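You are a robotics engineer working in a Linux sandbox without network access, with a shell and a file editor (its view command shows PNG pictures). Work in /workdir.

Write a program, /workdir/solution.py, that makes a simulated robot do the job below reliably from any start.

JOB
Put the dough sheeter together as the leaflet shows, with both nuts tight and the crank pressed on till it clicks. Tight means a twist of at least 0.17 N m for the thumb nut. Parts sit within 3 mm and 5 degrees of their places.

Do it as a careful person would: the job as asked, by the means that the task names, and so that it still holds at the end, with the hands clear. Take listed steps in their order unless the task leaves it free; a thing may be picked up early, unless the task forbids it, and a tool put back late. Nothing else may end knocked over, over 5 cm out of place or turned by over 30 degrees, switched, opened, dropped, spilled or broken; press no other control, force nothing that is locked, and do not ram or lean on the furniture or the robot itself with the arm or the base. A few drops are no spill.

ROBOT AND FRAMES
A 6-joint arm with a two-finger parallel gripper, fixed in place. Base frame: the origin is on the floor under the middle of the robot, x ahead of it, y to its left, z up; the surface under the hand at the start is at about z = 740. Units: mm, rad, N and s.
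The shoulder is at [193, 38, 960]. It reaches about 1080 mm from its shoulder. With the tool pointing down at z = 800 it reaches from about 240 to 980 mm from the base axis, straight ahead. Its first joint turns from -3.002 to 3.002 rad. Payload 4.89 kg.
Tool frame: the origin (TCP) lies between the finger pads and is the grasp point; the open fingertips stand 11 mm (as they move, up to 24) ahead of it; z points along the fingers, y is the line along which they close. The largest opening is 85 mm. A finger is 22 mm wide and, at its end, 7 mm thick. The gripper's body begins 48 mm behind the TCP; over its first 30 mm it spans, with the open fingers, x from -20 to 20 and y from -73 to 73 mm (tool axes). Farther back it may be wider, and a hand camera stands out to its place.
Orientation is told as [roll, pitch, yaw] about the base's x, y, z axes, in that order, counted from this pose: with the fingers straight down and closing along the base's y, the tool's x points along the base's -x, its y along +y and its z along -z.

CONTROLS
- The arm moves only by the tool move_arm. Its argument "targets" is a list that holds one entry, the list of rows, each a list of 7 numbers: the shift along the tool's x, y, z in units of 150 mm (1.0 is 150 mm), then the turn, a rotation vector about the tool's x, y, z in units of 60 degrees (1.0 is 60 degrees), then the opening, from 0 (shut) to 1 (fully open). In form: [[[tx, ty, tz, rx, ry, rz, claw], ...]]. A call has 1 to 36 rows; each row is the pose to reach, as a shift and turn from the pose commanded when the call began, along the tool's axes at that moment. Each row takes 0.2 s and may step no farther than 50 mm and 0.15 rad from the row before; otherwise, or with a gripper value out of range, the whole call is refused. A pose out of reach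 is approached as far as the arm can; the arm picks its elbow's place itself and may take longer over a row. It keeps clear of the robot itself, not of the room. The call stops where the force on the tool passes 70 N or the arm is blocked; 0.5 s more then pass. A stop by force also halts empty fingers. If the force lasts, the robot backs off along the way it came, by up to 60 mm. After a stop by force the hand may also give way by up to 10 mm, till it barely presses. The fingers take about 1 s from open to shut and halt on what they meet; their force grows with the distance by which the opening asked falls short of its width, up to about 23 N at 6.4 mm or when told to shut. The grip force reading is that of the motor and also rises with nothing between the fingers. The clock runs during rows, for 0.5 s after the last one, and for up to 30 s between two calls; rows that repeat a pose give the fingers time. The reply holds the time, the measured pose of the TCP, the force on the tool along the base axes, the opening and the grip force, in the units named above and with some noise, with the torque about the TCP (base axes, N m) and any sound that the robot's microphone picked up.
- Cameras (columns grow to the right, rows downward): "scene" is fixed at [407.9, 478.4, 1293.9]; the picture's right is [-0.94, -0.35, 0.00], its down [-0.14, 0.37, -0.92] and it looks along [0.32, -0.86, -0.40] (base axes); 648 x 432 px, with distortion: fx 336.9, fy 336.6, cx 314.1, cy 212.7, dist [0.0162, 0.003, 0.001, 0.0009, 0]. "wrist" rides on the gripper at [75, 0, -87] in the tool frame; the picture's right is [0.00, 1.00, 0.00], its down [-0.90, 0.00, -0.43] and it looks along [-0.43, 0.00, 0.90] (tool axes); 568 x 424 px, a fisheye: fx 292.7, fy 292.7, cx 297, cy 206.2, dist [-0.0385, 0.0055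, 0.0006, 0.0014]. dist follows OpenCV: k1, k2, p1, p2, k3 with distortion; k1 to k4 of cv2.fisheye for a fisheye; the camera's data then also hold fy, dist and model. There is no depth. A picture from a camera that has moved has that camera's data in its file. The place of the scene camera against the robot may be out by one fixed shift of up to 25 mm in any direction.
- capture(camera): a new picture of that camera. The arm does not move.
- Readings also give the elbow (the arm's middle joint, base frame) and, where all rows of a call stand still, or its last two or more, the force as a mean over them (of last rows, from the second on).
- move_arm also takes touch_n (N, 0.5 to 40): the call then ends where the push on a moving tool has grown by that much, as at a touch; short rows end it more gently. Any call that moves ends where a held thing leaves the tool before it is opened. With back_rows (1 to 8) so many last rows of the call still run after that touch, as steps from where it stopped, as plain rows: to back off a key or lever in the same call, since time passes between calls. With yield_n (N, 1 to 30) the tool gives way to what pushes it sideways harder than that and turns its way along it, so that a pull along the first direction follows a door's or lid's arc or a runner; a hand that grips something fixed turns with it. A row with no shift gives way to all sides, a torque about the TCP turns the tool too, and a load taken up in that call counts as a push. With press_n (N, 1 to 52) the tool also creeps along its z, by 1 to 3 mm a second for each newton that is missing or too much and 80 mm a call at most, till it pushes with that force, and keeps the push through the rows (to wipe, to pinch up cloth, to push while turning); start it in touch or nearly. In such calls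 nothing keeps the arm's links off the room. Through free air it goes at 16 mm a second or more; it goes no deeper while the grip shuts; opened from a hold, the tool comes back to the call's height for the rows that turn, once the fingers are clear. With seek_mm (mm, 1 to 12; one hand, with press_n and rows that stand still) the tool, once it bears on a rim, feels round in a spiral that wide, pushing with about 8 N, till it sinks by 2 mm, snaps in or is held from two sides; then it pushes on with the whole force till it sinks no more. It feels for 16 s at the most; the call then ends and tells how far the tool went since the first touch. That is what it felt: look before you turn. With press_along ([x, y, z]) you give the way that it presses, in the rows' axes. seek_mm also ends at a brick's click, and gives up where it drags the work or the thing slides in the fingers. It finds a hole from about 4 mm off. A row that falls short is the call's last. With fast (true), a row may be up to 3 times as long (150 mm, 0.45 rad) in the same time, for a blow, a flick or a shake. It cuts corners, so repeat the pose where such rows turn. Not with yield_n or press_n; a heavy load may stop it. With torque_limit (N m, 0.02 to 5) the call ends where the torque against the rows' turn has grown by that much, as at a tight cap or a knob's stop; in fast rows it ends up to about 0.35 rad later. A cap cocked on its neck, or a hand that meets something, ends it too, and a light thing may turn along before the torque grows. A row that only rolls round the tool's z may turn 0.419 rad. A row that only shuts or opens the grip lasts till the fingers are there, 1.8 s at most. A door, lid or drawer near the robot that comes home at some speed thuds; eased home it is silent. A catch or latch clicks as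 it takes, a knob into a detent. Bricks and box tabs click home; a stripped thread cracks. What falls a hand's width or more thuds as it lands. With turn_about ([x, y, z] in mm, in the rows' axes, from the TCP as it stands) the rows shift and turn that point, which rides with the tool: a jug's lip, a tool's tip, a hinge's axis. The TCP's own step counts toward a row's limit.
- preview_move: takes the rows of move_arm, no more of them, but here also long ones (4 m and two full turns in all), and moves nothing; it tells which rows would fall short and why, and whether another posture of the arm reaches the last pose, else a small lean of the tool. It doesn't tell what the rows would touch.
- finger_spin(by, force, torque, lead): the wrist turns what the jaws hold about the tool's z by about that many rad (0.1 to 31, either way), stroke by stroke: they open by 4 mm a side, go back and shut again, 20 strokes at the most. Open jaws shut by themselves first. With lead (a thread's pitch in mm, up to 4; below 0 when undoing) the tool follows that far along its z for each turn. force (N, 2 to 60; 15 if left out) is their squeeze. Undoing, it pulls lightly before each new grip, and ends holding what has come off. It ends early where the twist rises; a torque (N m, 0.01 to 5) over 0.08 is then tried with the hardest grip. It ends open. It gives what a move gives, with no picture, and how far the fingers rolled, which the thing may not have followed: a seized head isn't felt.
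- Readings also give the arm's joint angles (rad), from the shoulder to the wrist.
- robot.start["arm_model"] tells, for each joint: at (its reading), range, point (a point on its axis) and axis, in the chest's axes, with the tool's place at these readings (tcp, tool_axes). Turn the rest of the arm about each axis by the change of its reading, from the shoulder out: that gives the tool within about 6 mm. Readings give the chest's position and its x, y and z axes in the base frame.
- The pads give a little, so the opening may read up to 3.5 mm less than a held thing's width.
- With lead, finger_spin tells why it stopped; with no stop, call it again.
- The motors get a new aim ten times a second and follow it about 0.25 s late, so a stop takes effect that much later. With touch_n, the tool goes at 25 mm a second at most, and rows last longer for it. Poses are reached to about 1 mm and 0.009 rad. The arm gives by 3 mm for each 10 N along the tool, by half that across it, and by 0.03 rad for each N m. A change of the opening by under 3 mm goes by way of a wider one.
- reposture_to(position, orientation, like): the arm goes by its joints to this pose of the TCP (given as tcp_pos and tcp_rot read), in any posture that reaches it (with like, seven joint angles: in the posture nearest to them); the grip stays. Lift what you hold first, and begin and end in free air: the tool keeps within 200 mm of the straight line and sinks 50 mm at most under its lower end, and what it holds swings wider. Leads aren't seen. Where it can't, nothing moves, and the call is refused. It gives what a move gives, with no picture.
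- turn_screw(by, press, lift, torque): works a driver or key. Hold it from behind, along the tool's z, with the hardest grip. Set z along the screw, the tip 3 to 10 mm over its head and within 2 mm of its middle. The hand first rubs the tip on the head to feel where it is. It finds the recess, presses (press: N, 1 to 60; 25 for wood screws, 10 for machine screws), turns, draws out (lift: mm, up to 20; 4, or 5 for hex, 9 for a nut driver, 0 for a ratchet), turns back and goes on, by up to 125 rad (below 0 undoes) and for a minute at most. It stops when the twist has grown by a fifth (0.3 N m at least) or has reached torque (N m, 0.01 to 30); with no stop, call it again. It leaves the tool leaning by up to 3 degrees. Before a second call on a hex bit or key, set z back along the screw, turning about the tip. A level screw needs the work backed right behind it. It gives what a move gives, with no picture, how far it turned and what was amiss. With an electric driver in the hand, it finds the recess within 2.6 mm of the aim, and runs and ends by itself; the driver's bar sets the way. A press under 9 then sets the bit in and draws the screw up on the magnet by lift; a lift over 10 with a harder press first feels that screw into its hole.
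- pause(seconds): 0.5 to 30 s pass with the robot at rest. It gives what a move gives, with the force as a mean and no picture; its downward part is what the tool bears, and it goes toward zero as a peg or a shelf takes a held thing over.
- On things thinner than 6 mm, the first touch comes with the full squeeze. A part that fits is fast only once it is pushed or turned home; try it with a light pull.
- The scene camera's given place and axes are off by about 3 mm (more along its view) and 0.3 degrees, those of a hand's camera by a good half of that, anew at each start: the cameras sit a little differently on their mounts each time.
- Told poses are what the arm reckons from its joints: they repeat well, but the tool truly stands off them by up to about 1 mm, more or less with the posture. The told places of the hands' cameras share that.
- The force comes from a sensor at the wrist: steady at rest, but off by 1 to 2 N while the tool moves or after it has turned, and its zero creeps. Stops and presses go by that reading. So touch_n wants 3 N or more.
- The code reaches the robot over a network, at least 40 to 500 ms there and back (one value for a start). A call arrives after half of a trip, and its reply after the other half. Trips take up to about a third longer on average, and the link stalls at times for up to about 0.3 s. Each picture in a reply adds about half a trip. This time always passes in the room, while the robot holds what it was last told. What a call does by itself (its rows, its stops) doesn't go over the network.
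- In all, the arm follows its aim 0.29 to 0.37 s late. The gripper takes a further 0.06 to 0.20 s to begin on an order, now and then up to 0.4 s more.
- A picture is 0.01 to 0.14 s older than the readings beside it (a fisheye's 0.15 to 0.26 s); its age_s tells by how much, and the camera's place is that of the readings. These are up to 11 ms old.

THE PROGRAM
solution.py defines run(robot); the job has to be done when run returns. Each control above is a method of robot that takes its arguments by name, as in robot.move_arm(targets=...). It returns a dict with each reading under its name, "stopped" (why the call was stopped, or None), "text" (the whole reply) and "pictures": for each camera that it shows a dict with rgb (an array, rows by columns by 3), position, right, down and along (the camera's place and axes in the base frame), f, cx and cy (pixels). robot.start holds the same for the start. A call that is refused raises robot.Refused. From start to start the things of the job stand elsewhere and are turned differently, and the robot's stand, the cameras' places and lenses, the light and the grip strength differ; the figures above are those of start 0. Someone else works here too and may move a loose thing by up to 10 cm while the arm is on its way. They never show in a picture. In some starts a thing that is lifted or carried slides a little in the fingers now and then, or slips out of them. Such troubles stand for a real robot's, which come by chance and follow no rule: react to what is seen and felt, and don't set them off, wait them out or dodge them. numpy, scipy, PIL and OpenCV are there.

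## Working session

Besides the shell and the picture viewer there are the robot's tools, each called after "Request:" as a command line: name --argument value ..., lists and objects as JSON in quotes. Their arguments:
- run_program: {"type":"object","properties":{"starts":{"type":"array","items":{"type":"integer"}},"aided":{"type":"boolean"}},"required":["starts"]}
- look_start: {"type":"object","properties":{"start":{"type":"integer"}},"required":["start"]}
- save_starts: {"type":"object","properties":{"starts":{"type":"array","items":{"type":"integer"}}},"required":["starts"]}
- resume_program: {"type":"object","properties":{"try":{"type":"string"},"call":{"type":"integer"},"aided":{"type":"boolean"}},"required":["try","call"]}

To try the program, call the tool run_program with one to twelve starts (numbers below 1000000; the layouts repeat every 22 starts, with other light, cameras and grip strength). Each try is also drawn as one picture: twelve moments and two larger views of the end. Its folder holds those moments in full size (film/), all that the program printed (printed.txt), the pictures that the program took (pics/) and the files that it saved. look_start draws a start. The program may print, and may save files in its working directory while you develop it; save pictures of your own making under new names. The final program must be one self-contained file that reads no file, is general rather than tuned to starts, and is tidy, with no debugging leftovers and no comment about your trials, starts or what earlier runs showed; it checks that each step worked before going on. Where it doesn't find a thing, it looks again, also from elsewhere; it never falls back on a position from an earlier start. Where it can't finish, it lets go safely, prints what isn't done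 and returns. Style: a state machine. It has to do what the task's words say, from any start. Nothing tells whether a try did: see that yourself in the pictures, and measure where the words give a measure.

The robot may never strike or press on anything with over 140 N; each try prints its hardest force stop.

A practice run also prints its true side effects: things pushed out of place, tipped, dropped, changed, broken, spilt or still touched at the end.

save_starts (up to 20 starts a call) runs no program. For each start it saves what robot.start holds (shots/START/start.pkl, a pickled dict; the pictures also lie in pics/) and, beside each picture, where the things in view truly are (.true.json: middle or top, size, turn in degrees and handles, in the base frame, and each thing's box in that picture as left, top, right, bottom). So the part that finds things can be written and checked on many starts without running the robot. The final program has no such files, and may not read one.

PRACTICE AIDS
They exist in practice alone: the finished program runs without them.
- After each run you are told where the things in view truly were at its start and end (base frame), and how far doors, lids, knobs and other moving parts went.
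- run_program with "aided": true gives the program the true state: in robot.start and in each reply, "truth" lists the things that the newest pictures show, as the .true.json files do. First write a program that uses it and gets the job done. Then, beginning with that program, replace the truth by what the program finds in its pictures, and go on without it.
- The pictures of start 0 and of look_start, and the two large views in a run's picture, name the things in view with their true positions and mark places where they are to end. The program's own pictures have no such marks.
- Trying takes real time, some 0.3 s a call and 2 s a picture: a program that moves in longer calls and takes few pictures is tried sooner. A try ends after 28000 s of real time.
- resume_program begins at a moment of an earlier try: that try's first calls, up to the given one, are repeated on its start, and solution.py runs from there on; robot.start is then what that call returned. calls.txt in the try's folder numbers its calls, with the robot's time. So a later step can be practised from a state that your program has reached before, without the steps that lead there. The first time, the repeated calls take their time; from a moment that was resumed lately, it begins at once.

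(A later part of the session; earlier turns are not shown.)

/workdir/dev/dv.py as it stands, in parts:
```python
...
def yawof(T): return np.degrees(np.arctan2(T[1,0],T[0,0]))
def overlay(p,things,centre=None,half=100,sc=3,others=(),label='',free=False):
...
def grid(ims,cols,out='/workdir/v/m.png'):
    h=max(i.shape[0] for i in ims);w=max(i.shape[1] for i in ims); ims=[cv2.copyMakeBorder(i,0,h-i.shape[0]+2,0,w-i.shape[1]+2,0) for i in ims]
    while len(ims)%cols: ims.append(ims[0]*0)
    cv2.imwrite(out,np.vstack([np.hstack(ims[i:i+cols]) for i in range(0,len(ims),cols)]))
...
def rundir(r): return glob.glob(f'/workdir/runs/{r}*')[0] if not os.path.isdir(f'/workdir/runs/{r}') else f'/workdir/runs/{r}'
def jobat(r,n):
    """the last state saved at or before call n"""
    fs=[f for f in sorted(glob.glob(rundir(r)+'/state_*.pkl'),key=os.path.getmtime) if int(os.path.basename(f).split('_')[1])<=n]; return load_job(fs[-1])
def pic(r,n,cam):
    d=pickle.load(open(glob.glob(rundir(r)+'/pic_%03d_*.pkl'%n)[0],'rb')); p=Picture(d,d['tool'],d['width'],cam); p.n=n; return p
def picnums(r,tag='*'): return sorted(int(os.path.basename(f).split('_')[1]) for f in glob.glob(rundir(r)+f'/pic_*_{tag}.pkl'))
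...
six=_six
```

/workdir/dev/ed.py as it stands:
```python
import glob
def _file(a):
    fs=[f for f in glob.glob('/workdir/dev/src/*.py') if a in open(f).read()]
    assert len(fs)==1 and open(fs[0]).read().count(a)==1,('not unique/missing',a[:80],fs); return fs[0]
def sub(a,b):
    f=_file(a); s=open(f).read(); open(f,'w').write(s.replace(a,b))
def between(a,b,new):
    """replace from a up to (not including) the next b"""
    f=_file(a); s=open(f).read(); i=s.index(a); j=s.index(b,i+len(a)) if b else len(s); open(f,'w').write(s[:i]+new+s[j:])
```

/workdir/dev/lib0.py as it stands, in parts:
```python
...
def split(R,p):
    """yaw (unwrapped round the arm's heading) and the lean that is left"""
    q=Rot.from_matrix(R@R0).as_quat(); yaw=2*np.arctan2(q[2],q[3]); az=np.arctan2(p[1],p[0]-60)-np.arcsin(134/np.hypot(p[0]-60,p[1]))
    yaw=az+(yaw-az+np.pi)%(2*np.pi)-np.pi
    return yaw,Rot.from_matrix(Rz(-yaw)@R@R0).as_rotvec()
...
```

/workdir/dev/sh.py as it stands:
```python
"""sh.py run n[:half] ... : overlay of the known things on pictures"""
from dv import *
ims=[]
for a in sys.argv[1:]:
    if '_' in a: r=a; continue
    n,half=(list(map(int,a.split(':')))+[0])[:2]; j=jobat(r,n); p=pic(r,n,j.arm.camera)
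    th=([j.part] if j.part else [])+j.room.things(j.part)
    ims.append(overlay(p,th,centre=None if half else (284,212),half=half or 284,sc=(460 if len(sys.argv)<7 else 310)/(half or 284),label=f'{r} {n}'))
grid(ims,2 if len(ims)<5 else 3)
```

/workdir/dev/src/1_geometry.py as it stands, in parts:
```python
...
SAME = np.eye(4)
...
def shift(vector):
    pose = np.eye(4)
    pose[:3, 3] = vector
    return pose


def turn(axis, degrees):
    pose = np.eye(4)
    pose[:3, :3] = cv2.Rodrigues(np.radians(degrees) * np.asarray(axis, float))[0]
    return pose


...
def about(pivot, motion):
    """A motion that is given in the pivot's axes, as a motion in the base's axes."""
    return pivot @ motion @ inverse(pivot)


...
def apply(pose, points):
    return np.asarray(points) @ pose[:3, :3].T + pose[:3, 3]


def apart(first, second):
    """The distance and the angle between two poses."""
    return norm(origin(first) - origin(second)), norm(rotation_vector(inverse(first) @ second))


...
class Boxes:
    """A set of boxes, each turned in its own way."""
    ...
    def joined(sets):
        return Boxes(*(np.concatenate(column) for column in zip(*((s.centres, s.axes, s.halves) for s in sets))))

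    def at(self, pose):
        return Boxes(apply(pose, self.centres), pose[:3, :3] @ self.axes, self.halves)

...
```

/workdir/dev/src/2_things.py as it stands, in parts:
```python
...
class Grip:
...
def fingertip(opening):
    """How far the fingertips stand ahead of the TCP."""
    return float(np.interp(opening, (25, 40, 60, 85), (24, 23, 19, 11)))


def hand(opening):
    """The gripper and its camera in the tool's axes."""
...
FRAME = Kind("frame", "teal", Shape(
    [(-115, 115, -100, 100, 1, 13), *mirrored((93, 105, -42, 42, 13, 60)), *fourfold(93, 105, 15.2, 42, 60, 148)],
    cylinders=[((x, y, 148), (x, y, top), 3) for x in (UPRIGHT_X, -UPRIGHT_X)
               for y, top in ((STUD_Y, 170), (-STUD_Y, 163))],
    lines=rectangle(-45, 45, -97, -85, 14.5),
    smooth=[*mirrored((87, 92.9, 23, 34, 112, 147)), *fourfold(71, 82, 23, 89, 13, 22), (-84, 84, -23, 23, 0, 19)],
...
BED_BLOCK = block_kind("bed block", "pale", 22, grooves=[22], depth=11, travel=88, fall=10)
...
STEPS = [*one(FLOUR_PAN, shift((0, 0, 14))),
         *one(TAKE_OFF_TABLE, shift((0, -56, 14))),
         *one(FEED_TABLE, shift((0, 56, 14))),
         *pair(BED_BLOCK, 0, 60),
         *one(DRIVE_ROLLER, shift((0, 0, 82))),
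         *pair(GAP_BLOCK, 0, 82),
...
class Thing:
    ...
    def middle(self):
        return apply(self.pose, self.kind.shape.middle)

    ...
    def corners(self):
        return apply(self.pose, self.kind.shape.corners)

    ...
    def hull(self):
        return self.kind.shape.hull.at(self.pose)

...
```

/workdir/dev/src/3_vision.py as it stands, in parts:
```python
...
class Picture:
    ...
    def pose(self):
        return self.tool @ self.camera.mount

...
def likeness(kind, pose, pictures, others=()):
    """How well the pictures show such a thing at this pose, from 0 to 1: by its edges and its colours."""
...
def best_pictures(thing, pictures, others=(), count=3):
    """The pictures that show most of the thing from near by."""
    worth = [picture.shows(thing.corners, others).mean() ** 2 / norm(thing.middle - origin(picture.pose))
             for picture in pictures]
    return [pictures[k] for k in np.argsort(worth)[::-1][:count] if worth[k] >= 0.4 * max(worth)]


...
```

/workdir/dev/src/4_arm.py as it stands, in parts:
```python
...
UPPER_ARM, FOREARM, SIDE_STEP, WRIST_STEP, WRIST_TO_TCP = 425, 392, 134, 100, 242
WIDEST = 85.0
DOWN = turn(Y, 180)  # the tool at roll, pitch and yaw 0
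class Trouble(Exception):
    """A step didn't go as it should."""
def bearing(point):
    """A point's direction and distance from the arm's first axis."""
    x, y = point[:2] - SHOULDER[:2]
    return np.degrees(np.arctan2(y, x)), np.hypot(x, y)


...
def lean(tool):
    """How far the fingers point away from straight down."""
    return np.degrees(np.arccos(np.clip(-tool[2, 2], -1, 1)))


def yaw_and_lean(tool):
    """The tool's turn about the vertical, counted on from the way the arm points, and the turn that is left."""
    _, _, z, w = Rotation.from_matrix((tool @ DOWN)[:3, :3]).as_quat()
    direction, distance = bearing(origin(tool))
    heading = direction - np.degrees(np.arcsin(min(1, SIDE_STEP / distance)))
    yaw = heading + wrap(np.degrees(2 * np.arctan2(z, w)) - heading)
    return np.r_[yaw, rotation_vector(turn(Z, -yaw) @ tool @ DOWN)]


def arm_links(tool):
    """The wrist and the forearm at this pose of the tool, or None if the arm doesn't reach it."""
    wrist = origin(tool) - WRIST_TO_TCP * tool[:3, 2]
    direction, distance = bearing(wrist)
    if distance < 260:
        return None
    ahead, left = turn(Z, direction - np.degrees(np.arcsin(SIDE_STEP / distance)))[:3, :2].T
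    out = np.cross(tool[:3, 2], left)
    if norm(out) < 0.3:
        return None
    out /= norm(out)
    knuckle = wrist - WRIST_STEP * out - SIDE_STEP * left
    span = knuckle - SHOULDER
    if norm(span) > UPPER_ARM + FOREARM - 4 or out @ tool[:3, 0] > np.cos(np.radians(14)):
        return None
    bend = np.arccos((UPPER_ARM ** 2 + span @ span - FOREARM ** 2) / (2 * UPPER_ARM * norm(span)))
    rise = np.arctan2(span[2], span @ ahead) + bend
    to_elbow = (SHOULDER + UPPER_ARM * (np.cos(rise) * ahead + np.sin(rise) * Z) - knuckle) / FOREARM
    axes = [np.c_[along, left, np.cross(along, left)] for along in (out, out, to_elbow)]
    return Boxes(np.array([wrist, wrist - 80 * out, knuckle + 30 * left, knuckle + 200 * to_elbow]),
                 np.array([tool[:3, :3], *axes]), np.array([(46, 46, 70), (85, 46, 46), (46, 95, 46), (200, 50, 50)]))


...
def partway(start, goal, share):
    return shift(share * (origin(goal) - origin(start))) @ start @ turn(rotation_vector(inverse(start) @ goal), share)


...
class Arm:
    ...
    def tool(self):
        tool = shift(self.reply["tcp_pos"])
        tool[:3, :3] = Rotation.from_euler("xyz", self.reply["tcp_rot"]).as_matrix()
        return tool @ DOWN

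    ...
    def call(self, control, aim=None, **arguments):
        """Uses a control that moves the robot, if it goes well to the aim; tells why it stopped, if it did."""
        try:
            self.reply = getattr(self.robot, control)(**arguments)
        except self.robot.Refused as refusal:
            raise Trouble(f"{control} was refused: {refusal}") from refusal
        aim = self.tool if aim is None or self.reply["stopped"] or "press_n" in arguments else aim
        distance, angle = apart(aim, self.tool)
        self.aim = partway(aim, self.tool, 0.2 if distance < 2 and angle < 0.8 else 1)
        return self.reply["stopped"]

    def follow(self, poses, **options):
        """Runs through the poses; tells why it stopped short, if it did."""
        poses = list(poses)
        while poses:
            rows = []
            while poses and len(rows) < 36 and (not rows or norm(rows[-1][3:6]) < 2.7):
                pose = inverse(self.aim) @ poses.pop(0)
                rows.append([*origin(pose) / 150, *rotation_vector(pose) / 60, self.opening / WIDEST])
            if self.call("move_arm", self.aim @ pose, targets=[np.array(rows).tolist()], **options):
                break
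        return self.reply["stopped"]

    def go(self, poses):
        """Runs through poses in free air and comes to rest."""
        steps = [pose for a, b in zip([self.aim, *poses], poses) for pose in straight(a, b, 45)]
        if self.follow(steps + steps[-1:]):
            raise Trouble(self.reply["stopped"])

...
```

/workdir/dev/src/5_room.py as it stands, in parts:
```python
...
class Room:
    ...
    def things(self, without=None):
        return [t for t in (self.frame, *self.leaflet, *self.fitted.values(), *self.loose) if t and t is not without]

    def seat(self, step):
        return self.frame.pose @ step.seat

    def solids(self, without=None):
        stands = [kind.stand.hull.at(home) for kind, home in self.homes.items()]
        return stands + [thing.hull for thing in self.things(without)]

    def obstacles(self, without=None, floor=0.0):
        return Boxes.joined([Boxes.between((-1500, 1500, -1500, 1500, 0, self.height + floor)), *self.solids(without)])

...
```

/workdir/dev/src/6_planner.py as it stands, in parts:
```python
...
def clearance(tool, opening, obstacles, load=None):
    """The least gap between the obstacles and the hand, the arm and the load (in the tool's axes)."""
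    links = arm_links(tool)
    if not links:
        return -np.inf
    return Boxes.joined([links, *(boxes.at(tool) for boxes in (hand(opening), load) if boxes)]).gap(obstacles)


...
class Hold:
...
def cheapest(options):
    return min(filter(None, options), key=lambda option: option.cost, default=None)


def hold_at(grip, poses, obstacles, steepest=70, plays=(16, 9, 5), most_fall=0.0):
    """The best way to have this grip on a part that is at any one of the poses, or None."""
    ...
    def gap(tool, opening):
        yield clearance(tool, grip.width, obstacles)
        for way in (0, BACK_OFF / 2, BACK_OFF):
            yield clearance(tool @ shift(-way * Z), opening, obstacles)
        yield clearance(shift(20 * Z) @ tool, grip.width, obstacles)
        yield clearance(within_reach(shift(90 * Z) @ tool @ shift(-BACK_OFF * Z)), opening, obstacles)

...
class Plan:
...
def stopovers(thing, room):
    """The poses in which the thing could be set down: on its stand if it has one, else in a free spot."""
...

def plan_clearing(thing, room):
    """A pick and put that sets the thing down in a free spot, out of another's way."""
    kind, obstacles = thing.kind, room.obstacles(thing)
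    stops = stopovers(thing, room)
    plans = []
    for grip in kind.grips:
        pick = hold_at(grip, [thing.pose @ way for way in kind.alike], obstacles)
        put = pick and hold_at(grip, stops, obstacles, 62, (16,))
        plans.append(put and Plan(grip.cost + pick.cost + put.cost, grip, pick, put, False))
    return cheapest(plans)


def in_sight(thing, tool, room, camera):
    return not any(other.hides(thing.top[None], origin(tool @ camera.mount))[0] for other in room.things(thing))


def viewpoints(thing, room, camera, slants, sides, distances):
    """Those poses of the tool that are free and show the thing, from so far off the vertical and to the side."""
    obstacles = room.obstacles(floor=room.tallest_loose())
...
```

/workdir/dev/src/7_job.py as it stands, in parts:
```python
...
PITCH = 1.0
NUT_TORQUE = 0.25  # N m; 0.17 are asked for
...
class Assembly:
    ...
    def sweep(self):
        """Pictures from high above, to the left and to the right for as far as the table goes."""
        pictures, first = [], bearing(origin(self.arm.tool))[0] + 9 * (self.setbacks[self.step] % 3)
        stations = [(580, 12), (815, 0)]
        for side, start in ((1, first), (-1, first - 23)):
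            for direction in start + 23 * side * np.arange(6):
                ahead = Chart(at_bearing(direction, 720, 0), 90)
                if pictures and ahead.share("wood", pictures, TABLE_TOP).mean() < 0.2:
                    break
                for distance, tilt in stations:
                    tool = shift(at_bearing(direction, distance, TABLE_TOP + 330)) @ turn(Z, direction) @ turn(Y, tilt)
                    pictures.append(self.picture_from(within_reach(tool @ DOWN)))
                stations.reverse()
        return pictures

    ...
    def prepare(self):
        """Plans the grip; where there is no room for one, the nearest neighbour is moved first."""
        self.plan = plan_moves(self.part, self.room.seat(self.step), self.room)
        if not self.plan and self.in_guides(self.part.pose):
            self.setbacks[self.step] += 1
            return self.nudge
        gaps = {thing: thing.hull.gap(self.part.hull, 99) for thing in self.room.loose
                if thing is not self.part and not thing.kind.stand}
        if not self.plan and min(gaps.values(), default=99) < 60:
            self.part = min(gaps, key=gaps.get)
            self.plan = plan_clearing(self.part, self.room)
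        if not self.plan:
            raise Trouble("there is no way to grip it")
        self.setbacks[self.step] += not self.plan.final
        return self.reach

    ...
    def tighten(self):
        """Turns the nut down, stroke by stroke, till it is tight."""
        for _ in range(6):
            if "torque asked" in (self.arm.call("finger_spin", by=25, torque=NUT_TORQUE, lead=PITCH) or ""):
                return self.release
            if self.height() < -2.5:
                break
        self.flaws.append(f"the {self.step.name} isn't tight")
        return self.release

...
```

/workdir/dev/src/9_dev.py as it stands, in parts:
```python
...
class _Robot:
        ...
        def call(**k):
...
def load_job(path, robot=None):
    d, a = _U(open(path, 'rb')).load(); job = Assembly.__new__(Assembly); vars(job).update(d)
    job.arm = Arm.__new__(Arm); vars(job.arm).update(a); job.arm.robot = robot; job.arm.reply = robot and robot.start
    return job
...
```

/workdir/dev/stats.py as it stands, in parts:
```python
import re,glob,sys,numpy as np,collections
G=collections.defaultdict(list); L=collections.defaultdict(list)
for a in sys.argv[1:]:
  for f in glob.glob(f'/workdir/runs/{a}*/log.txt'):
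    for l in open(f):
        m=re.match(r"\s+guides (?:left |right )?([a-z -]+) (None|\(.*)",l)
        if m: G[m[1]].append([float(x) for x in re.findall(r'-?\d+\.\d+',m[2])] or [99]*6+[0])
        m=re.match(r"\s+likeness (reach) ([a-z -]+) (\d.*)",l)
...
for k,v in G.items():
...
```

```bash
cd /workdir/dev; export OMP_NUM_THREADS=1; cat > e1.py <<'E'
from ed import *
sub("""    if distance < 260:
        return None
    ahead, left = turn(Z, direction - np.degrees(np.arcsin(SIDE_STEP / distance)))[:3, :2].T
""","""    heading = direction - np.degrees(np.arcsin(min(1, SIDE_STEP / distance)))
    if distance < 260 or abs(heading) > WIDEST_SWING:
        return None
    ahead, left = turn(Z, heading)[:3, :2].T
""")
sub("WIDEST = 85.0","WIDEST_SWING = 106  # farther round, the arm meets the robot's body\nWIDEST = 85.0")
between("        aim = self.tool if aim is None","    def follow(",'''        stopped = self.reply["stopped"] or ("out of reach" in self.reply["text"] and "the arm fell short")
        aim = self.tool if aim is None or stopped or "press_n" in arguments else aim
        distance, angle = apart(aim, self.tool)
        self.aim = partway(aim, self.tool, 0.2 if distance < 2 and angle < 0.8 else 1)
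        return stopped or ""

''')
sub("""        poses = list(poses)
        while poses:
""","""        poses, stopped = list(poses), ""
        while poses and not stopped:
""")
sub("""            if self.call("move_arm", self.aim @ pose, targets=[np.array(rows).tolist()], **options):
                break
        return self.reply["stopped"]
""","""            stopped = self.call("move_arm", self.aim @ pose, targets=[np.array(rows).tolist()], **options)
        return stopped
""")
sub("""        if self.follow(steps + steps[-1:]):
            raise Trouble(self.reply["stopped"])""","""        stopped = self.follow(steps + steps[-1:])
        if stopped:
            raise Trouble(stopped)""")
sub("""(self.arm.call("finger_spin", by=25, torque=NUT_TORQUE, lead=PITCH) or "")""","""self.arm.call("finger_spin", by=25, torque=NUT_TORQUE, lead=PITCH)""")
sub("""            for direction in start + 23 * side * np.arange(6):
""","""            for direction in np.unique(np.clip(start + 23 * side * np.arange(6), -90, 90))[::side]:
""")
E
python e1.py; python - <<'E'
from dv import *
r='018_start41'; print(picnums(r)[-3:]); j=jobat(r,115); t=[x for x in j.room.loose if x.kind is BED_BLOCK][0]; O=j.room.obstacles(t); print(bearing(t.middle),yawof(t.pose),j.part.kind.name)
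for g in BED_BLOCK.grips:
    T=t.pose@g.tool
    if lean(T)<80 and arm_links(T): print(g.width,g.cost,g.tool[:3,2],g.tool[:3,1],'lean %.0f'%lean(T),[round(float(clearance(q,o,O)),1) for q,o in ((T,g.width),(T,g.width+9),(T@shift(-45*Z),g.width+9),(shift(20*Z)@T,g.width))])
E
python sh.py 018_start41 115
```

```text
[110, 112, 114]
(np.float64(-24.96051072586711), np.float64(1005.8675479199919)) 87.27400708947259 bed block
24 0 [ 0.   -0.97 -0.26] [1. 0. 0.] lean 75 [-88.2, -88.2, -76.4, -70.1]
24 0 [ 0.   -0.87 -0.5 ] [1. 0. 0.] lean 60 [-59.1, -59.1, -69.4, -52.5]
24 0 [ 0.   -0.71 -0.71] [1. 0. 0.] lean 45 [-58.1, -58.1, -32.2, -47.3]
24 0 [ 0.   -0.5  -0.87] [1. 0. 0.] lean 30 [-10.5, -10.5, 17.0, 0.9]
24 0 [ 0.   -0.87 -0.5 ] [-1. -0. -0.] lean 60 [-59.1, -59.1, -69.4, -52.5]
24 0 [ 0.   -0.71 -0.71] [-1. -0. -0.] lean 45 [-58.1, -58.1, -32.2, -47.3]
24 0 [ 0.   -0.5  -0.87] [-1. -0. -0.] lean 30 [-10.5, -10.5, 17.0, 0.9]
24 1 [ 0.   -0.97 -0.26] [1. 0. 0.] lean 75 [-92.4, -92.4, -80.7, -72.4]
24 1 [ 0.   -0.87 -0.5 ] [1. 0. 0.] lean 60 [-63.6, -63.6, -70.0, -53.9]
24 1 [ 0.   -0.71 -0.71] [1. 0. 0.] lean 45 [-62.2, -62.2, -34.6, -46.7]
24 1 [ 0.   -0.5  -0.87] [1. 0. 0.] lean 30 [-12.6, -12.6, 12.4, -0.7]
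24 1 [ 0.   -0.87 -0.5 ] [-1. -0. -0.] lean 60 [-63.6, -63.6, -70.0, -53.9]
24 1 [ 0.   -0.71 -0.71] [-1. -0. -0.] lean 45 [-62.2, -62.2, -34.6, -46.7]
24 1 [ 0.   -0.5  -0.87] [-1. -0. -0.] lean 30 [-12.6, -12.6, 12.4, -0.7]Traceback (most recent call last):
  File "/workdir/dev/sh.py", line 6, in <module>
    n,half=(list(map(int,a.split(':')))+[0])[:2]; j=jobat(r,n); p=pic(r,n,j.arm.camera)
                                                                  ~~~^^^^^^^^^^^^^^^^^^
  File "/workdir/dev/dv.py", line 48, in pic
    d=pickle.load(open(glob.glob(rundir(r)+'/pic_%03d_*.pkl'%n)[0],'rb')); p=Picture(d,d['tool'],d['width'],cam); p.n=n; return p
                       ~~~~~~~~~~~~~~~~~~~~~~~~~~~~~~~~~~~~~~~~^^^
IndexError: list index out of range
```

View /workdir/v/m.png

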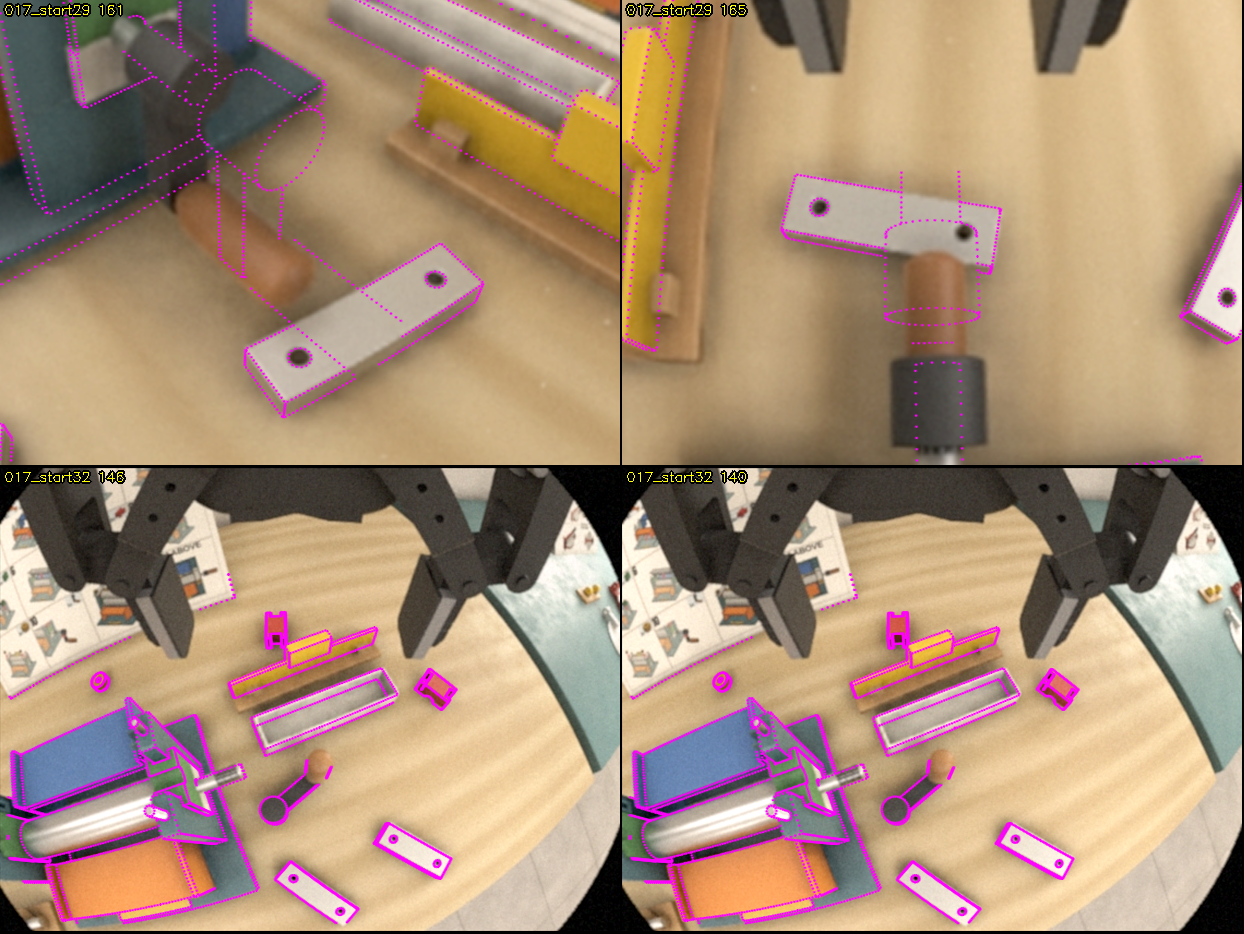

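```bash
cd /workdir/dev; export OMP_NUM_THREADS=1; python - <<'E'
from dv import *
r='018_start41'; j=jobat(r,115); t=[x for x in j.room.loose if x.kind is BED_BLOCK][0]
for g in BED_BLOCK.grips:
    T=t.pose@g.tool
    if lean(T)<50 and arm_links(T) and g.cost==0:
        for nm,B in (('links',arm_links(T)),('hand',hand(24).at(T))):
            print('%.0f'%lean(T),nm,[(x.kind.name,x.middle.round(),round(B.gap(x.hull))) for x in j.room.things(t) if B.gap(x.hull)<3],[(k.name,round(B.gap(k.stand.hull.at(h)))) for k,h in j.room.homes.items() if B.gap(k.stand.hull.at(h))<3])
E
python sh.py 018_start41 114
```

```text
45 links [('frame', array([ 566., -516.,  825.]), -58), ('feed table', array([ 605., -556.,  803.]), -24), ('bed block', array([ 636., -446.,  811.]), -8)] []
45 hand [] []
30 links [('frame', array([ 566., -516.,  825.]), -11)] []
30 hand [] []
45 links [('frame', array([ 566., -516.,  825.]), -58), ('feed table', array([ 605., -556.,  803.]), -24), ('bed block', array([ 636., -446.,  811.]), -8)] []
45 hand [] []
30 links [('frame', array([ 566., -516.,  825.]), -11)] []
30 hand [] []
```

View /workdir/v/m.png

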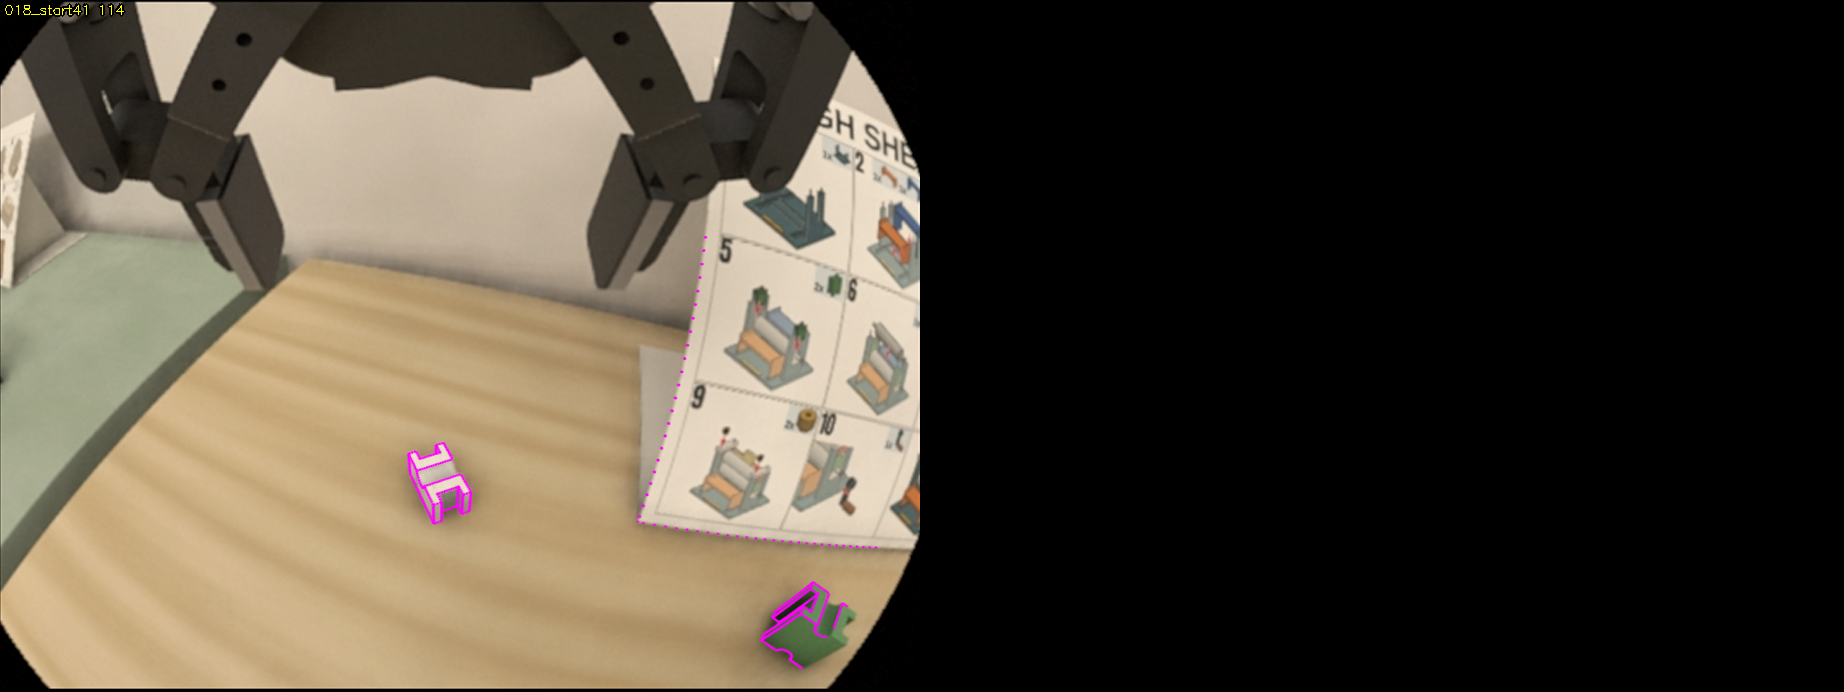

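```bash
cd /workdir/dev; export OMP_NUM_THREADS=1 OPENBLAS_NUM_THREADS=1; cat > e1.py <<'E'
from ed import *
between("def plan_clearing(","def in_sight",'''def plan_clearing(thing, room):
    """A pick and put that sets the thing down in a free spot, by any grip that there is room for."""
    kind, obstacles = thing.kind, room.obstacles(thing)
    stops, poses = stopovers(thing, room), [thing.pose @ way for way in kind.alike]
    for slants in ([SAME], [turn(Y, angle) for angle in (-6, -3, 3, 6)],
                   [turn(Y, angle) @ turn(X, roll) for angle in (-5, 0, 5) for roll in (-7, 7)]):
        plans = []
        for square, slant in itertools.product(kind.grips, slants):
            grip = Grip(square.tool @ about(shift((fingertip(square.width) - 6) * Z), slant), square.width, square.cost)
            pick = hold_at(grip, poses, obstacles)
            put = pick and hold_at(grip, stops, obstacles, 62, (16,))
            plans.append(put and Plan(grip.cost + pick.cost + put.cost, grip, pick, put, False))
        if any(plans):
            return cheapest(plans)
    return None


''')
between("        gaps = {thing: thing.hull.gap(self.part.hull, 99)","        self.setbacks[self.step] += not self.plan.final",'''        gaps = {thing: thing.hull.gap(self.part.hull, 99) for thing in self.room.loose}
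        for thing in sorted(gaps, key=gaps.get):
            if not self.plan and gaps[thing] < 70 and (thing.upset or not thing.kind.stand):
                self.part, self.plan = thing, plan_clearing(thing, self.room)
        if not self.plan:
            raise Trouble("there is no way to grip it")
''')
sub("where there is no room for one, the nearest neighbour is moved first.","where there is no room for one, the part or a neighbour is moved first.")
E
python e1.py; cat t6.py | head -30; cat > t16.py <<'E'
from dv import *
rng=np.random.default_rng(int(sys.argv[1])); move=float(sys.argv[2])
for r in sys.argv[3:]:
    f=sorted(glob.glob(rundir(r)+'/state_*_choose.pkl'))[0]; j=load_job(f); room=j.room; t0=time.time(); out=[]
    if not hasattr(room,'homes'): room.homes={t.kind:t.pose for t in room.loose+room.leaflet if t.kind.stand}
    for step in STEPS:
        j.step=step; moved=False
        for k in range(5):
            parts=[t for t in room.loose if t.kind is step.kind]
            if not parts: out.append('MISSING '+step.name); break
            j.part=t=min(parts,key=lambda t:(not t.handled,bearing(t.middle)[1]))
            if move and not moved and not t.kind.stand:
                moved=True
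                for _ in range(30):
                    q=shift(apply(turn(Z,rng.uniform(0,360)),(rng.uniform(40,move),0,0)))@t.pose@turn(Z,rng.uniform(-25,25))
                    if t.kind.shape.hull.at(q).gap(Boxes.joined(room.solids(t)))>10 and cv2.pointPolygonTest(room.corners.astype(np.float32),tuple(q[:2,3]),True)>40: t.pose=q; break
            try: j.prepare()
            except Trouble:
                out.append('FAIL %s at %s gap %.0f'%(step.name,np.round(bearing(t.middle)),t.hull.gap(Boxes.joined(room.solids(t)),99))); room.loose.remove(t); t.pose=room.seat(step); room.fitted[step]=t; break
            j.part.pose=j.plan.put.part; j.part.handled=True
            if j.plan.final:
                room.loose.remove(t); room.fitted[step]=t; t.pose=room.seat(step)
                if k>1: out.append('%s x%d'%(step.kind.name,k))
                break
        else: out.append('LOOP '+step.name)
    print(r,'%.0fs'%(time.time()-t0),'relays',sum(j.setbacks.values()),'; '.join(out),flush=True)
E
A="016_start0 016_start24 016_start25 016_start26 016_start27 016_start28 017_start29 017_start30 017_start31 017_start32"; B=$(cd ../runs; ls -d 018*); echo $A $B > /tmp/all; (timeout 560 python t16.py 0 0 $A > /tmp/c.txt 2>&1 & timeout 560 python t16.py 0 0 $B; wait; cat /tmp/c.txt) | tr '\n' '|'
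```

```text
from dv import *
for s in map(int,sys.argv[1:]):
    r=loadroom(f'/tmp/room{s}.pkl'); print('start',s)
    for st in STEPS:
        c=[t for t in r.loose if t.kind is st.kind]
        if not c: print('  ',st.name,'missing'); r.fitted[st]=Thing(st.kind,r.seat(st)); continue
        t=c[0]; t0=time.time(); p=plan_moves(t,r.seat(st),r)
        if p:
            F=inverse(r.frame.pose)@p.put.tool
            print('  %-16s r%4d'%(st.name,bearing(t.middle)[1]),'direct' if p.final else 'RELAY ','w%g'%p.grip.width,'at',origin(p.grip.tool).round(),'pick lean %d open %g'%(lean(p.pick.tool),p.pick.opening),'put lean %d open %g fall %g'%(lean(p.put.tool),p.put.opening,p.put.fall),'z',F[:3,2].round(1),'x',F[:3,0].round(1),'%.1fs'%(time.time()-t0))
        else: print('  ',st.name,'NO PLAN r',bearing(t.middle),'%.1fs'%(time.time()-t0))
        r.loose.remove(t); r.fitted[st]=Thing(st.kind,r.seat(st))
018_start33 11s relays 1 |018_start34 16s relays 2 |018_start35 10s relays 0 |018_start36 16s relays 2 FAIL right cap bar at [ -72. 1244.] gap 99|018_start37 27s relays 5 |018_start38 21s relays 3 |018_start39 11s relays 1 |018_start40 26s relays 4 |018_start41 15s relays 4 |018_start42 15s relays 2 FAIL plain roller at [ -42. 1189.] gap -6|018_start43 18s relays 3 |016_start0 14s relays 2 |016_start24 14s relays 2 |016_start25 16s relays 2 |016_start26 11s relays 1 |016_start27 18s relays 3 |016_start28 10s relays 0 |017_start29 14s relays 1 |017_start30 15s relays 1 |017_start31 16s relays 2 |017_start32 18s relays 5 |
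```

```bash
cd /workdir/dev; export OMP_NUM_THREADS=1 OPENBLAS_NUM_THREADS=1; python stats.py 018; for s in 33 42 43; do echo $s; grep -E "likeness.*plain|(REACH|LOCATE|SEARCH|EXAMINE) \[plain" ../runs/018_start$s/log.txt | sed 's/ *likeness //; s/ plain roller//; s/ cpu.*//' | tr '\n' ' '; echo; done; cat > t17.py <<'E'
from dv import *
for r in sys.argv[1:]:
    n0=int(os.path.basename(sorted(glob.glob(rundir(r)+'/state_*_choose.pkl'))[0]).split('_')[1]); j=load_job(rundir(r)+'/state_%03d_choose.pkl'%n0); room=j.room
    P=[pic(r,n,j.arm.camera) for n in picnums(r,'survey') if n<=n0]
    print(r,' '.join('%s:%.2f'%(t.kind.name[:3],likeness(t.kind,t.pose,best_pictures(t,P,room.things(t)),room.things(t))) for t in room.loose),[t.kind.name for t in room.missing])
E
python t17.py $(cat /tmp/all) | sed 's/:0\./ /g'
```

```text
flour pan       12 med [0.2 0.1 0.3] worst d [ 0.8  0.8 11.2] a [0.4 0.5] like [0.32 0.39 0.7 ] reach [0.56 0.58 0.59]
take-off table  11 med [ 0.3 -0.1  0.5] worst d [1.  1.3 1.3] a [0.4 0.6] like [0.51 0.67 0.68] reach [0.55 0.58 0.65]
feed table      12 med [0.5 0.  0.2] worst d [ 0.8  1.4 11.1] a [0.6 0.7] like [0.33 0.39 0.69] reach [0.   0.   0.65]
bed block       22 med [ 0.  -0.   0.3] worst d [171.5 171.5 171.5] a [171.5 171.5] like [0. 0. 0.] reach [0.   0.   0.47]
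drive roller    9 med [0.1 0.3 0.2] worst d [0.7 0.8 0.8] a [0.2 0.2] like [0.62 0.64 0.68] reach [0.48 0.49 0.53]
gap block       18 med [0.1 0.2 0.3] worst d [0.8 0.8 1. ] a [0.3 0.3] like [0.56 0.56 0.57] reach [0.65 0.66 0.67]
plain roller    10 med [0.1 0.1 0.1] worst d [1.9 2.5 3. ] a [0.3 0.3] like [0.59 0.6  0.61] reach [0.04 0.12 0.13]
finger guard    9 med [ 0.  -0.2  0.5] worst d [0.8 0.9 0.9] a [0.2 0.2] like [0.76 0.76 0.76] reach [0.76 0.76 0.77]
top block       18 med [0.1 0.1 0.1] worst d [0.7 0.8 1.2] a [0.4 0.4] like [0.65 0.67 0.67] reach [0.7  0.71 0.72]
cap bar         18 med [ 0.1 -0.   0.2] worst d [0.9 0.9 1.5] a [0.4 0.4] like [0.64 0.68 0.68] reach [0.66 0.67 0.68]
thumb nut       18 med [-0.2 -0.  -0. ] worst d [0.6 0.7 0.9] a [0.1 0.1] like [0.53 0.53 0.55] reach [0.58 0.6  0.62]
crank           5 med [ 0.1  0.  -0.6] worst d [0.7 0.7 1. ] a [0.2 0.2] like [0.44 0.47 0.5 ] reach [0.4  0.49 0.54]
33
still_there 0.44 LOCATE [plain roller] call 148 find_again 0.48 find_again 0.53 REACH [plain roller] call 150 reach 0.13 LOCATE [plain roller] call 152 find_again 0.48 find_again 0.50 REACH [plain roller] call 154 reach 0.12 LOCATE [plain roller] call 156 find_again 0.51 find_again 0.45 REACH [plain roller] call 158 reach 0.64 look_at_hand 0.67 look_at_hand 0.70 look_at_hand 0.70 look_at_hand 0.66 look_at_hand 0.70 
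42
LOCATE [plain roller] call 148 SEARCH [plain roller] call 148 SEARCH [plain roller] call 164 LOCATE [plain roller] call 180 find_again 0.53 find_again 0.43 find_again 0.20 find_again 0.14 find_again 0.51 find_again 0.41 find_again 0.22 find_again 0.10 EXAMINE [plain roller] call 182 find_again 0.82 find_again 0.41 find_again 0.24 find_again 0.32 find_again 0.82 find_again 0.49 find_again 0.33 find_again 0.41 REACH [plain roller] call 188 reach 0.71 look_at_hand 0.66 look_at_hand 0.65 look_at_hand 0.66 look_at_hand 0.68 look_at_hand 0.67 
43
still_there 0.81 still_there 0.59 LOCATE [plain roller] call 168 find_again 0.51 find_again 0.41 find_again 0.42 REACH [plain roller] call 170 reach 0.04 LOCATE [plain roller] call 172 find_again 0.77 find_again 0.42 find_again 0.03 REACH [plain roller] call 174 reach 0.80 look_at_hand 0.63 look_at_hand 0.66 look_at_hand 0.66 look_at_hand 0.67 look_at_hand 0.66 
016_start0 dri 58 pla 58 fee 68 tak 61 fin 70 flo 57 cap 65 cap 73 gap 70 gap 68 top 74 top 70 bed 65 bed 65 cra 66 thu 74 thu 75 []
016_start24 dri 70 pla 71 fee 37 tak 67 fin 69 flo 54 cap 75 cap 71 gap 66 gap 61 top 71 top 67 bed 70 bed 61 cra 44 thu 76 thu 70 []
016_start25 dri 73 pla 69 fee 68 tak 69 fin 63 flo 60 cap 68 cap 62 gap 67 gap 64 top 74 top 69 bed 67 bed 64 cra 69 thu 74 thu 71 []
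016_start26 dri 56 pla 57 fee 69 tak 72 fin 67 flo 62 cap 72 cap 65 gap 72 gap 70 top 75 top 64 bed 71 bed 69 cra 69 thu 74 thu 73 []
016_start27 dri 65 pla 61 fee 65 tak 67 fin 61 flo 53 cap 77 cap 64 gap 67 gap 64 top 73 top 67 bed 72 bed 61 cra 73 thu 75 thu 73 []
016_start28 dri 71 pla 68 fee 70 tak 71 fin 66 flo 65 cap 72 cap 70 gap 76 gap 70 top 70 top 70 bed 67 bed 65 cra 70 thu 74 thu 73 []
017_start29 dri 68 pla 64 fee 72 tak 61 fin 62 flo 49 cap 78 cap 71 gap 66 gap 62 top 72 top 67 bed 67 bed 66 cra 70 thu 75 thu 70 []
017_start30 dri 55 pla 56 fee 69 tak 71 fin 66 flo 58 cap 73 cap 66 gap 70 gap 69 top 74 top 70 bed 66 bed 63 cra 69 thu 74 thu 71 []
017_start31 dri 68 pla 61 fee 66 tak 64 fin 61 flo 61 cap 76 cap 73 gap 62 gap 60 top 73 top 64 bed 68 bed 60 cra 69 thu 73 thu 71 []
017_start32 dri 68 pla 38 fee 49 tak 62 fin 59 flo 56 cap 66 cap 65 gap 53 gap 49 top 60 top 53 bed 70 bed 62 cra 65 thu 71 thu 71 []
018_start33 dri 62 pla 37 fee 67 tak 65 fin 59 flo 63 cap 69 cap 59 gap 71 gap 59 top 73 top 70 bed 66 bed 65 cra 71 thu 71 thu 66 []
018_start34 dri 62 pla 58 fee 67 tak 62 fin 65 flo 42 cap 68 cap 66 gap 70 gap 70 top 69 top 64 bed 65 bed 64 cra 72 thu 73 thu 68 []
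018_start35 dri 64 pla 64 fee 56 tak 63 fin 63 flo 57 cap 70 cap 62 gap 66 gap 65 top 70 top 70 bed 71 bed 61 cra 71 thu 74 thu 74 []
018_start36 dri 63 pla 70 fee 64 tak 65 fin 63 flo 55 cap 68 cap 32 gap 67 gap 65 top 70 top 68 bed 73 bed 64 cra 69 thu 75 thu 74 []
018_start37 dri 55 pla 61 fee 63 tak 63 fin 63 flo 51 cap 74 cap 65 gap 67 gap 49 top 68 top 57 bed 67 bed 61 cra 66 thu 73 thu 72 []
018_start38 dri 66 pla 58 fee 68 tak 64 fin 64 flo 49 cap 71 cap 67 gap 70 gap 68 top 74 top 73 bed 69 bed 60 cra 71 thu 75 thu 68 []
018_start39 dri 61 pla 58 fee 54 tak 64 fin 50 flo 42 cap 53 cap 66 gap 57 gap 46 top 57 top 41 bed 56 bed 38 cra 73 thu 45 thu 52 []
018_start40 dri 60 pla 63 fee 70 tak 65 fin 65 flo 35 cap 68 cap 61 gap 72 gap 69 top 75 top 73 bed 72 bed 69 cra 70 thu 76 thu 74 []
018_start41 dri 53 pla 53 fee 69 tak 70 fin 62 flo 57 cap 68 cap 65 gap 70 gap 66 top 64 top 62 bed 68 bed 60 cra 68 thu 74 thu 68 []
018_start42 dri 62 pla 50 fee 63 tak 68 fin 69 flo 41 cap 69 cap 59 gap 66 gap 63 top 74 top 67 bed 70 bed 60 cra 56 thu 73 thu 71 []
018_start43 dri 72 pla 66 fee 60 tak 64 fin 66 flo 48 cap 71 cap 69 gap 62 gap 55 top 71 top 71 bed 63 bed 57 cra 52 thu 74 thu 73 []
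```

```bash
cd /workdir/dev; export OMP_NUM_THREADS=1 OPENBLAS_NUM_THREADS=1; grep -h -E "^END|fit survey" ../runs/018_start3[789]/log.txt | cut -c1-90; grep -B14 "fit survey" ../runs/018_start39/log.txt | cut -c1-100 | head -9; grep "fit align" ../runs/018_start39/log.txt; cat > t18.py <<'E'
from dv import *
r=sys.argv[1]; n0=int(os.path.basename(sorted(glob.glob(rundir(r)+'/state_*_choose.pkl'))[0]).split('_')[1]); j=load_job(rundir(r)+'/state_%03d_choose.pkl'%n0); room=j.room
P=[pic(r,n,j.arm.camera) for n in picnums(r,'survey') if n<=n0]; print(six(room.frame.pose))
grid([overlay(p,room.things(),centre=(284,212),half=284,sc=1.1,label='%d %.2f'%(p.n,likeness(FRAME,room.frame.pose,[p],room.things(room.frame)))) for p in P[-6:]],3)
E
python t18.py 018_start39
```

```text
      fit survey frame (-4.22 -1.04  0.37 |-0.00  0.11  0.08)
END mount ( 0.15 -1.17  1.56 |-0.29  0.20  0.17) calls 359 cpu 84 wall 1926 left 0
      fit survey frame ( 0.45 -1.11 -0.12 | 0.01  0.02  0.15)
END mount (-1.97 -0.79 -0.60 | 0.05  0.14 -0.04) calls 430 cpu 233 wall 2158 left 1
      fit survey frame ( 0.33  2.05 -1.43 | 0.00  0.01 -0.13)
END mount ( 0.16 -1.79  0.54 |-0.41 -0.22 -0.18) calls 201 cpu 298 wall 1064 left 14
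SURVEY [flour pan] call 0 cpu 0
    #1 t3 move_a13  p[ 459.  -421.2 1070.1] F[-1.1 -0.8 -0.9] M[ 0.1  -0.13 -0.01] w85.3 g0  
    #3 t7 move_a12  p[ 620.9 -591.2 1070. ] F[-1.   0.2 -0.6] M[-0.08 -0.14  0.03] w85.3 g0  
    #5 t11 move_a14  p[ 807.1 -325.2 1070. ] F[-0.9 -0.7 -0.2] M[ 0.07 -0.13  0.  ] w85.3 g0  
    #7 t14 move_a12  p[ 591.8 -231.4 1070.2] F[ 0.1 -0.3 -1.1] M[0.04 0.03 0.01] w85.3 g0  
    #9 t27 move_a26  p[-26.8 -21.4 330. ] F[ 1.9 -0.5 -1.2] M[0.11 0.18 0.05] w85.3 g0  
    #10 t29 move_a7  p[ 10.5 -23.7 245.1] F[ 2.1 -0.9 -1.1] M[0.16 0.23 0.05] w85.3 g0  
    #12 t33 move_a15  p[-38.    4.6 243.2] F[ 3.7 -0.  -2.5] M[0.04 0.25 0.02] w85.3 g0  
    #14 t37 move_a15  p[ 35.9  47.3 235.9] F[ 1.1 -0.3 -1.3] M[0.05 0.12 0.04] w85.3 g0  
      fit align frame ( 0.18 -0.16  0.00 | 0.00 -0.00 -0.00)
      fit align frame (-0.30  0.23  0.00 | 0.00 -0.00 -0.01)
      fit align frame ( 0.10  0.07  0.00 | 0.00 -0.00 -0.01)
      fit align frame (-0.08 -0.25  0.00 |-0.00  0.00  0.01)
      fit align frame ( 0.71 -0.72  0.00 | 0.00 -0.00 -0.05)
(389.21 -619.11 738.57 | 0.02  0.01 -134.86)
```

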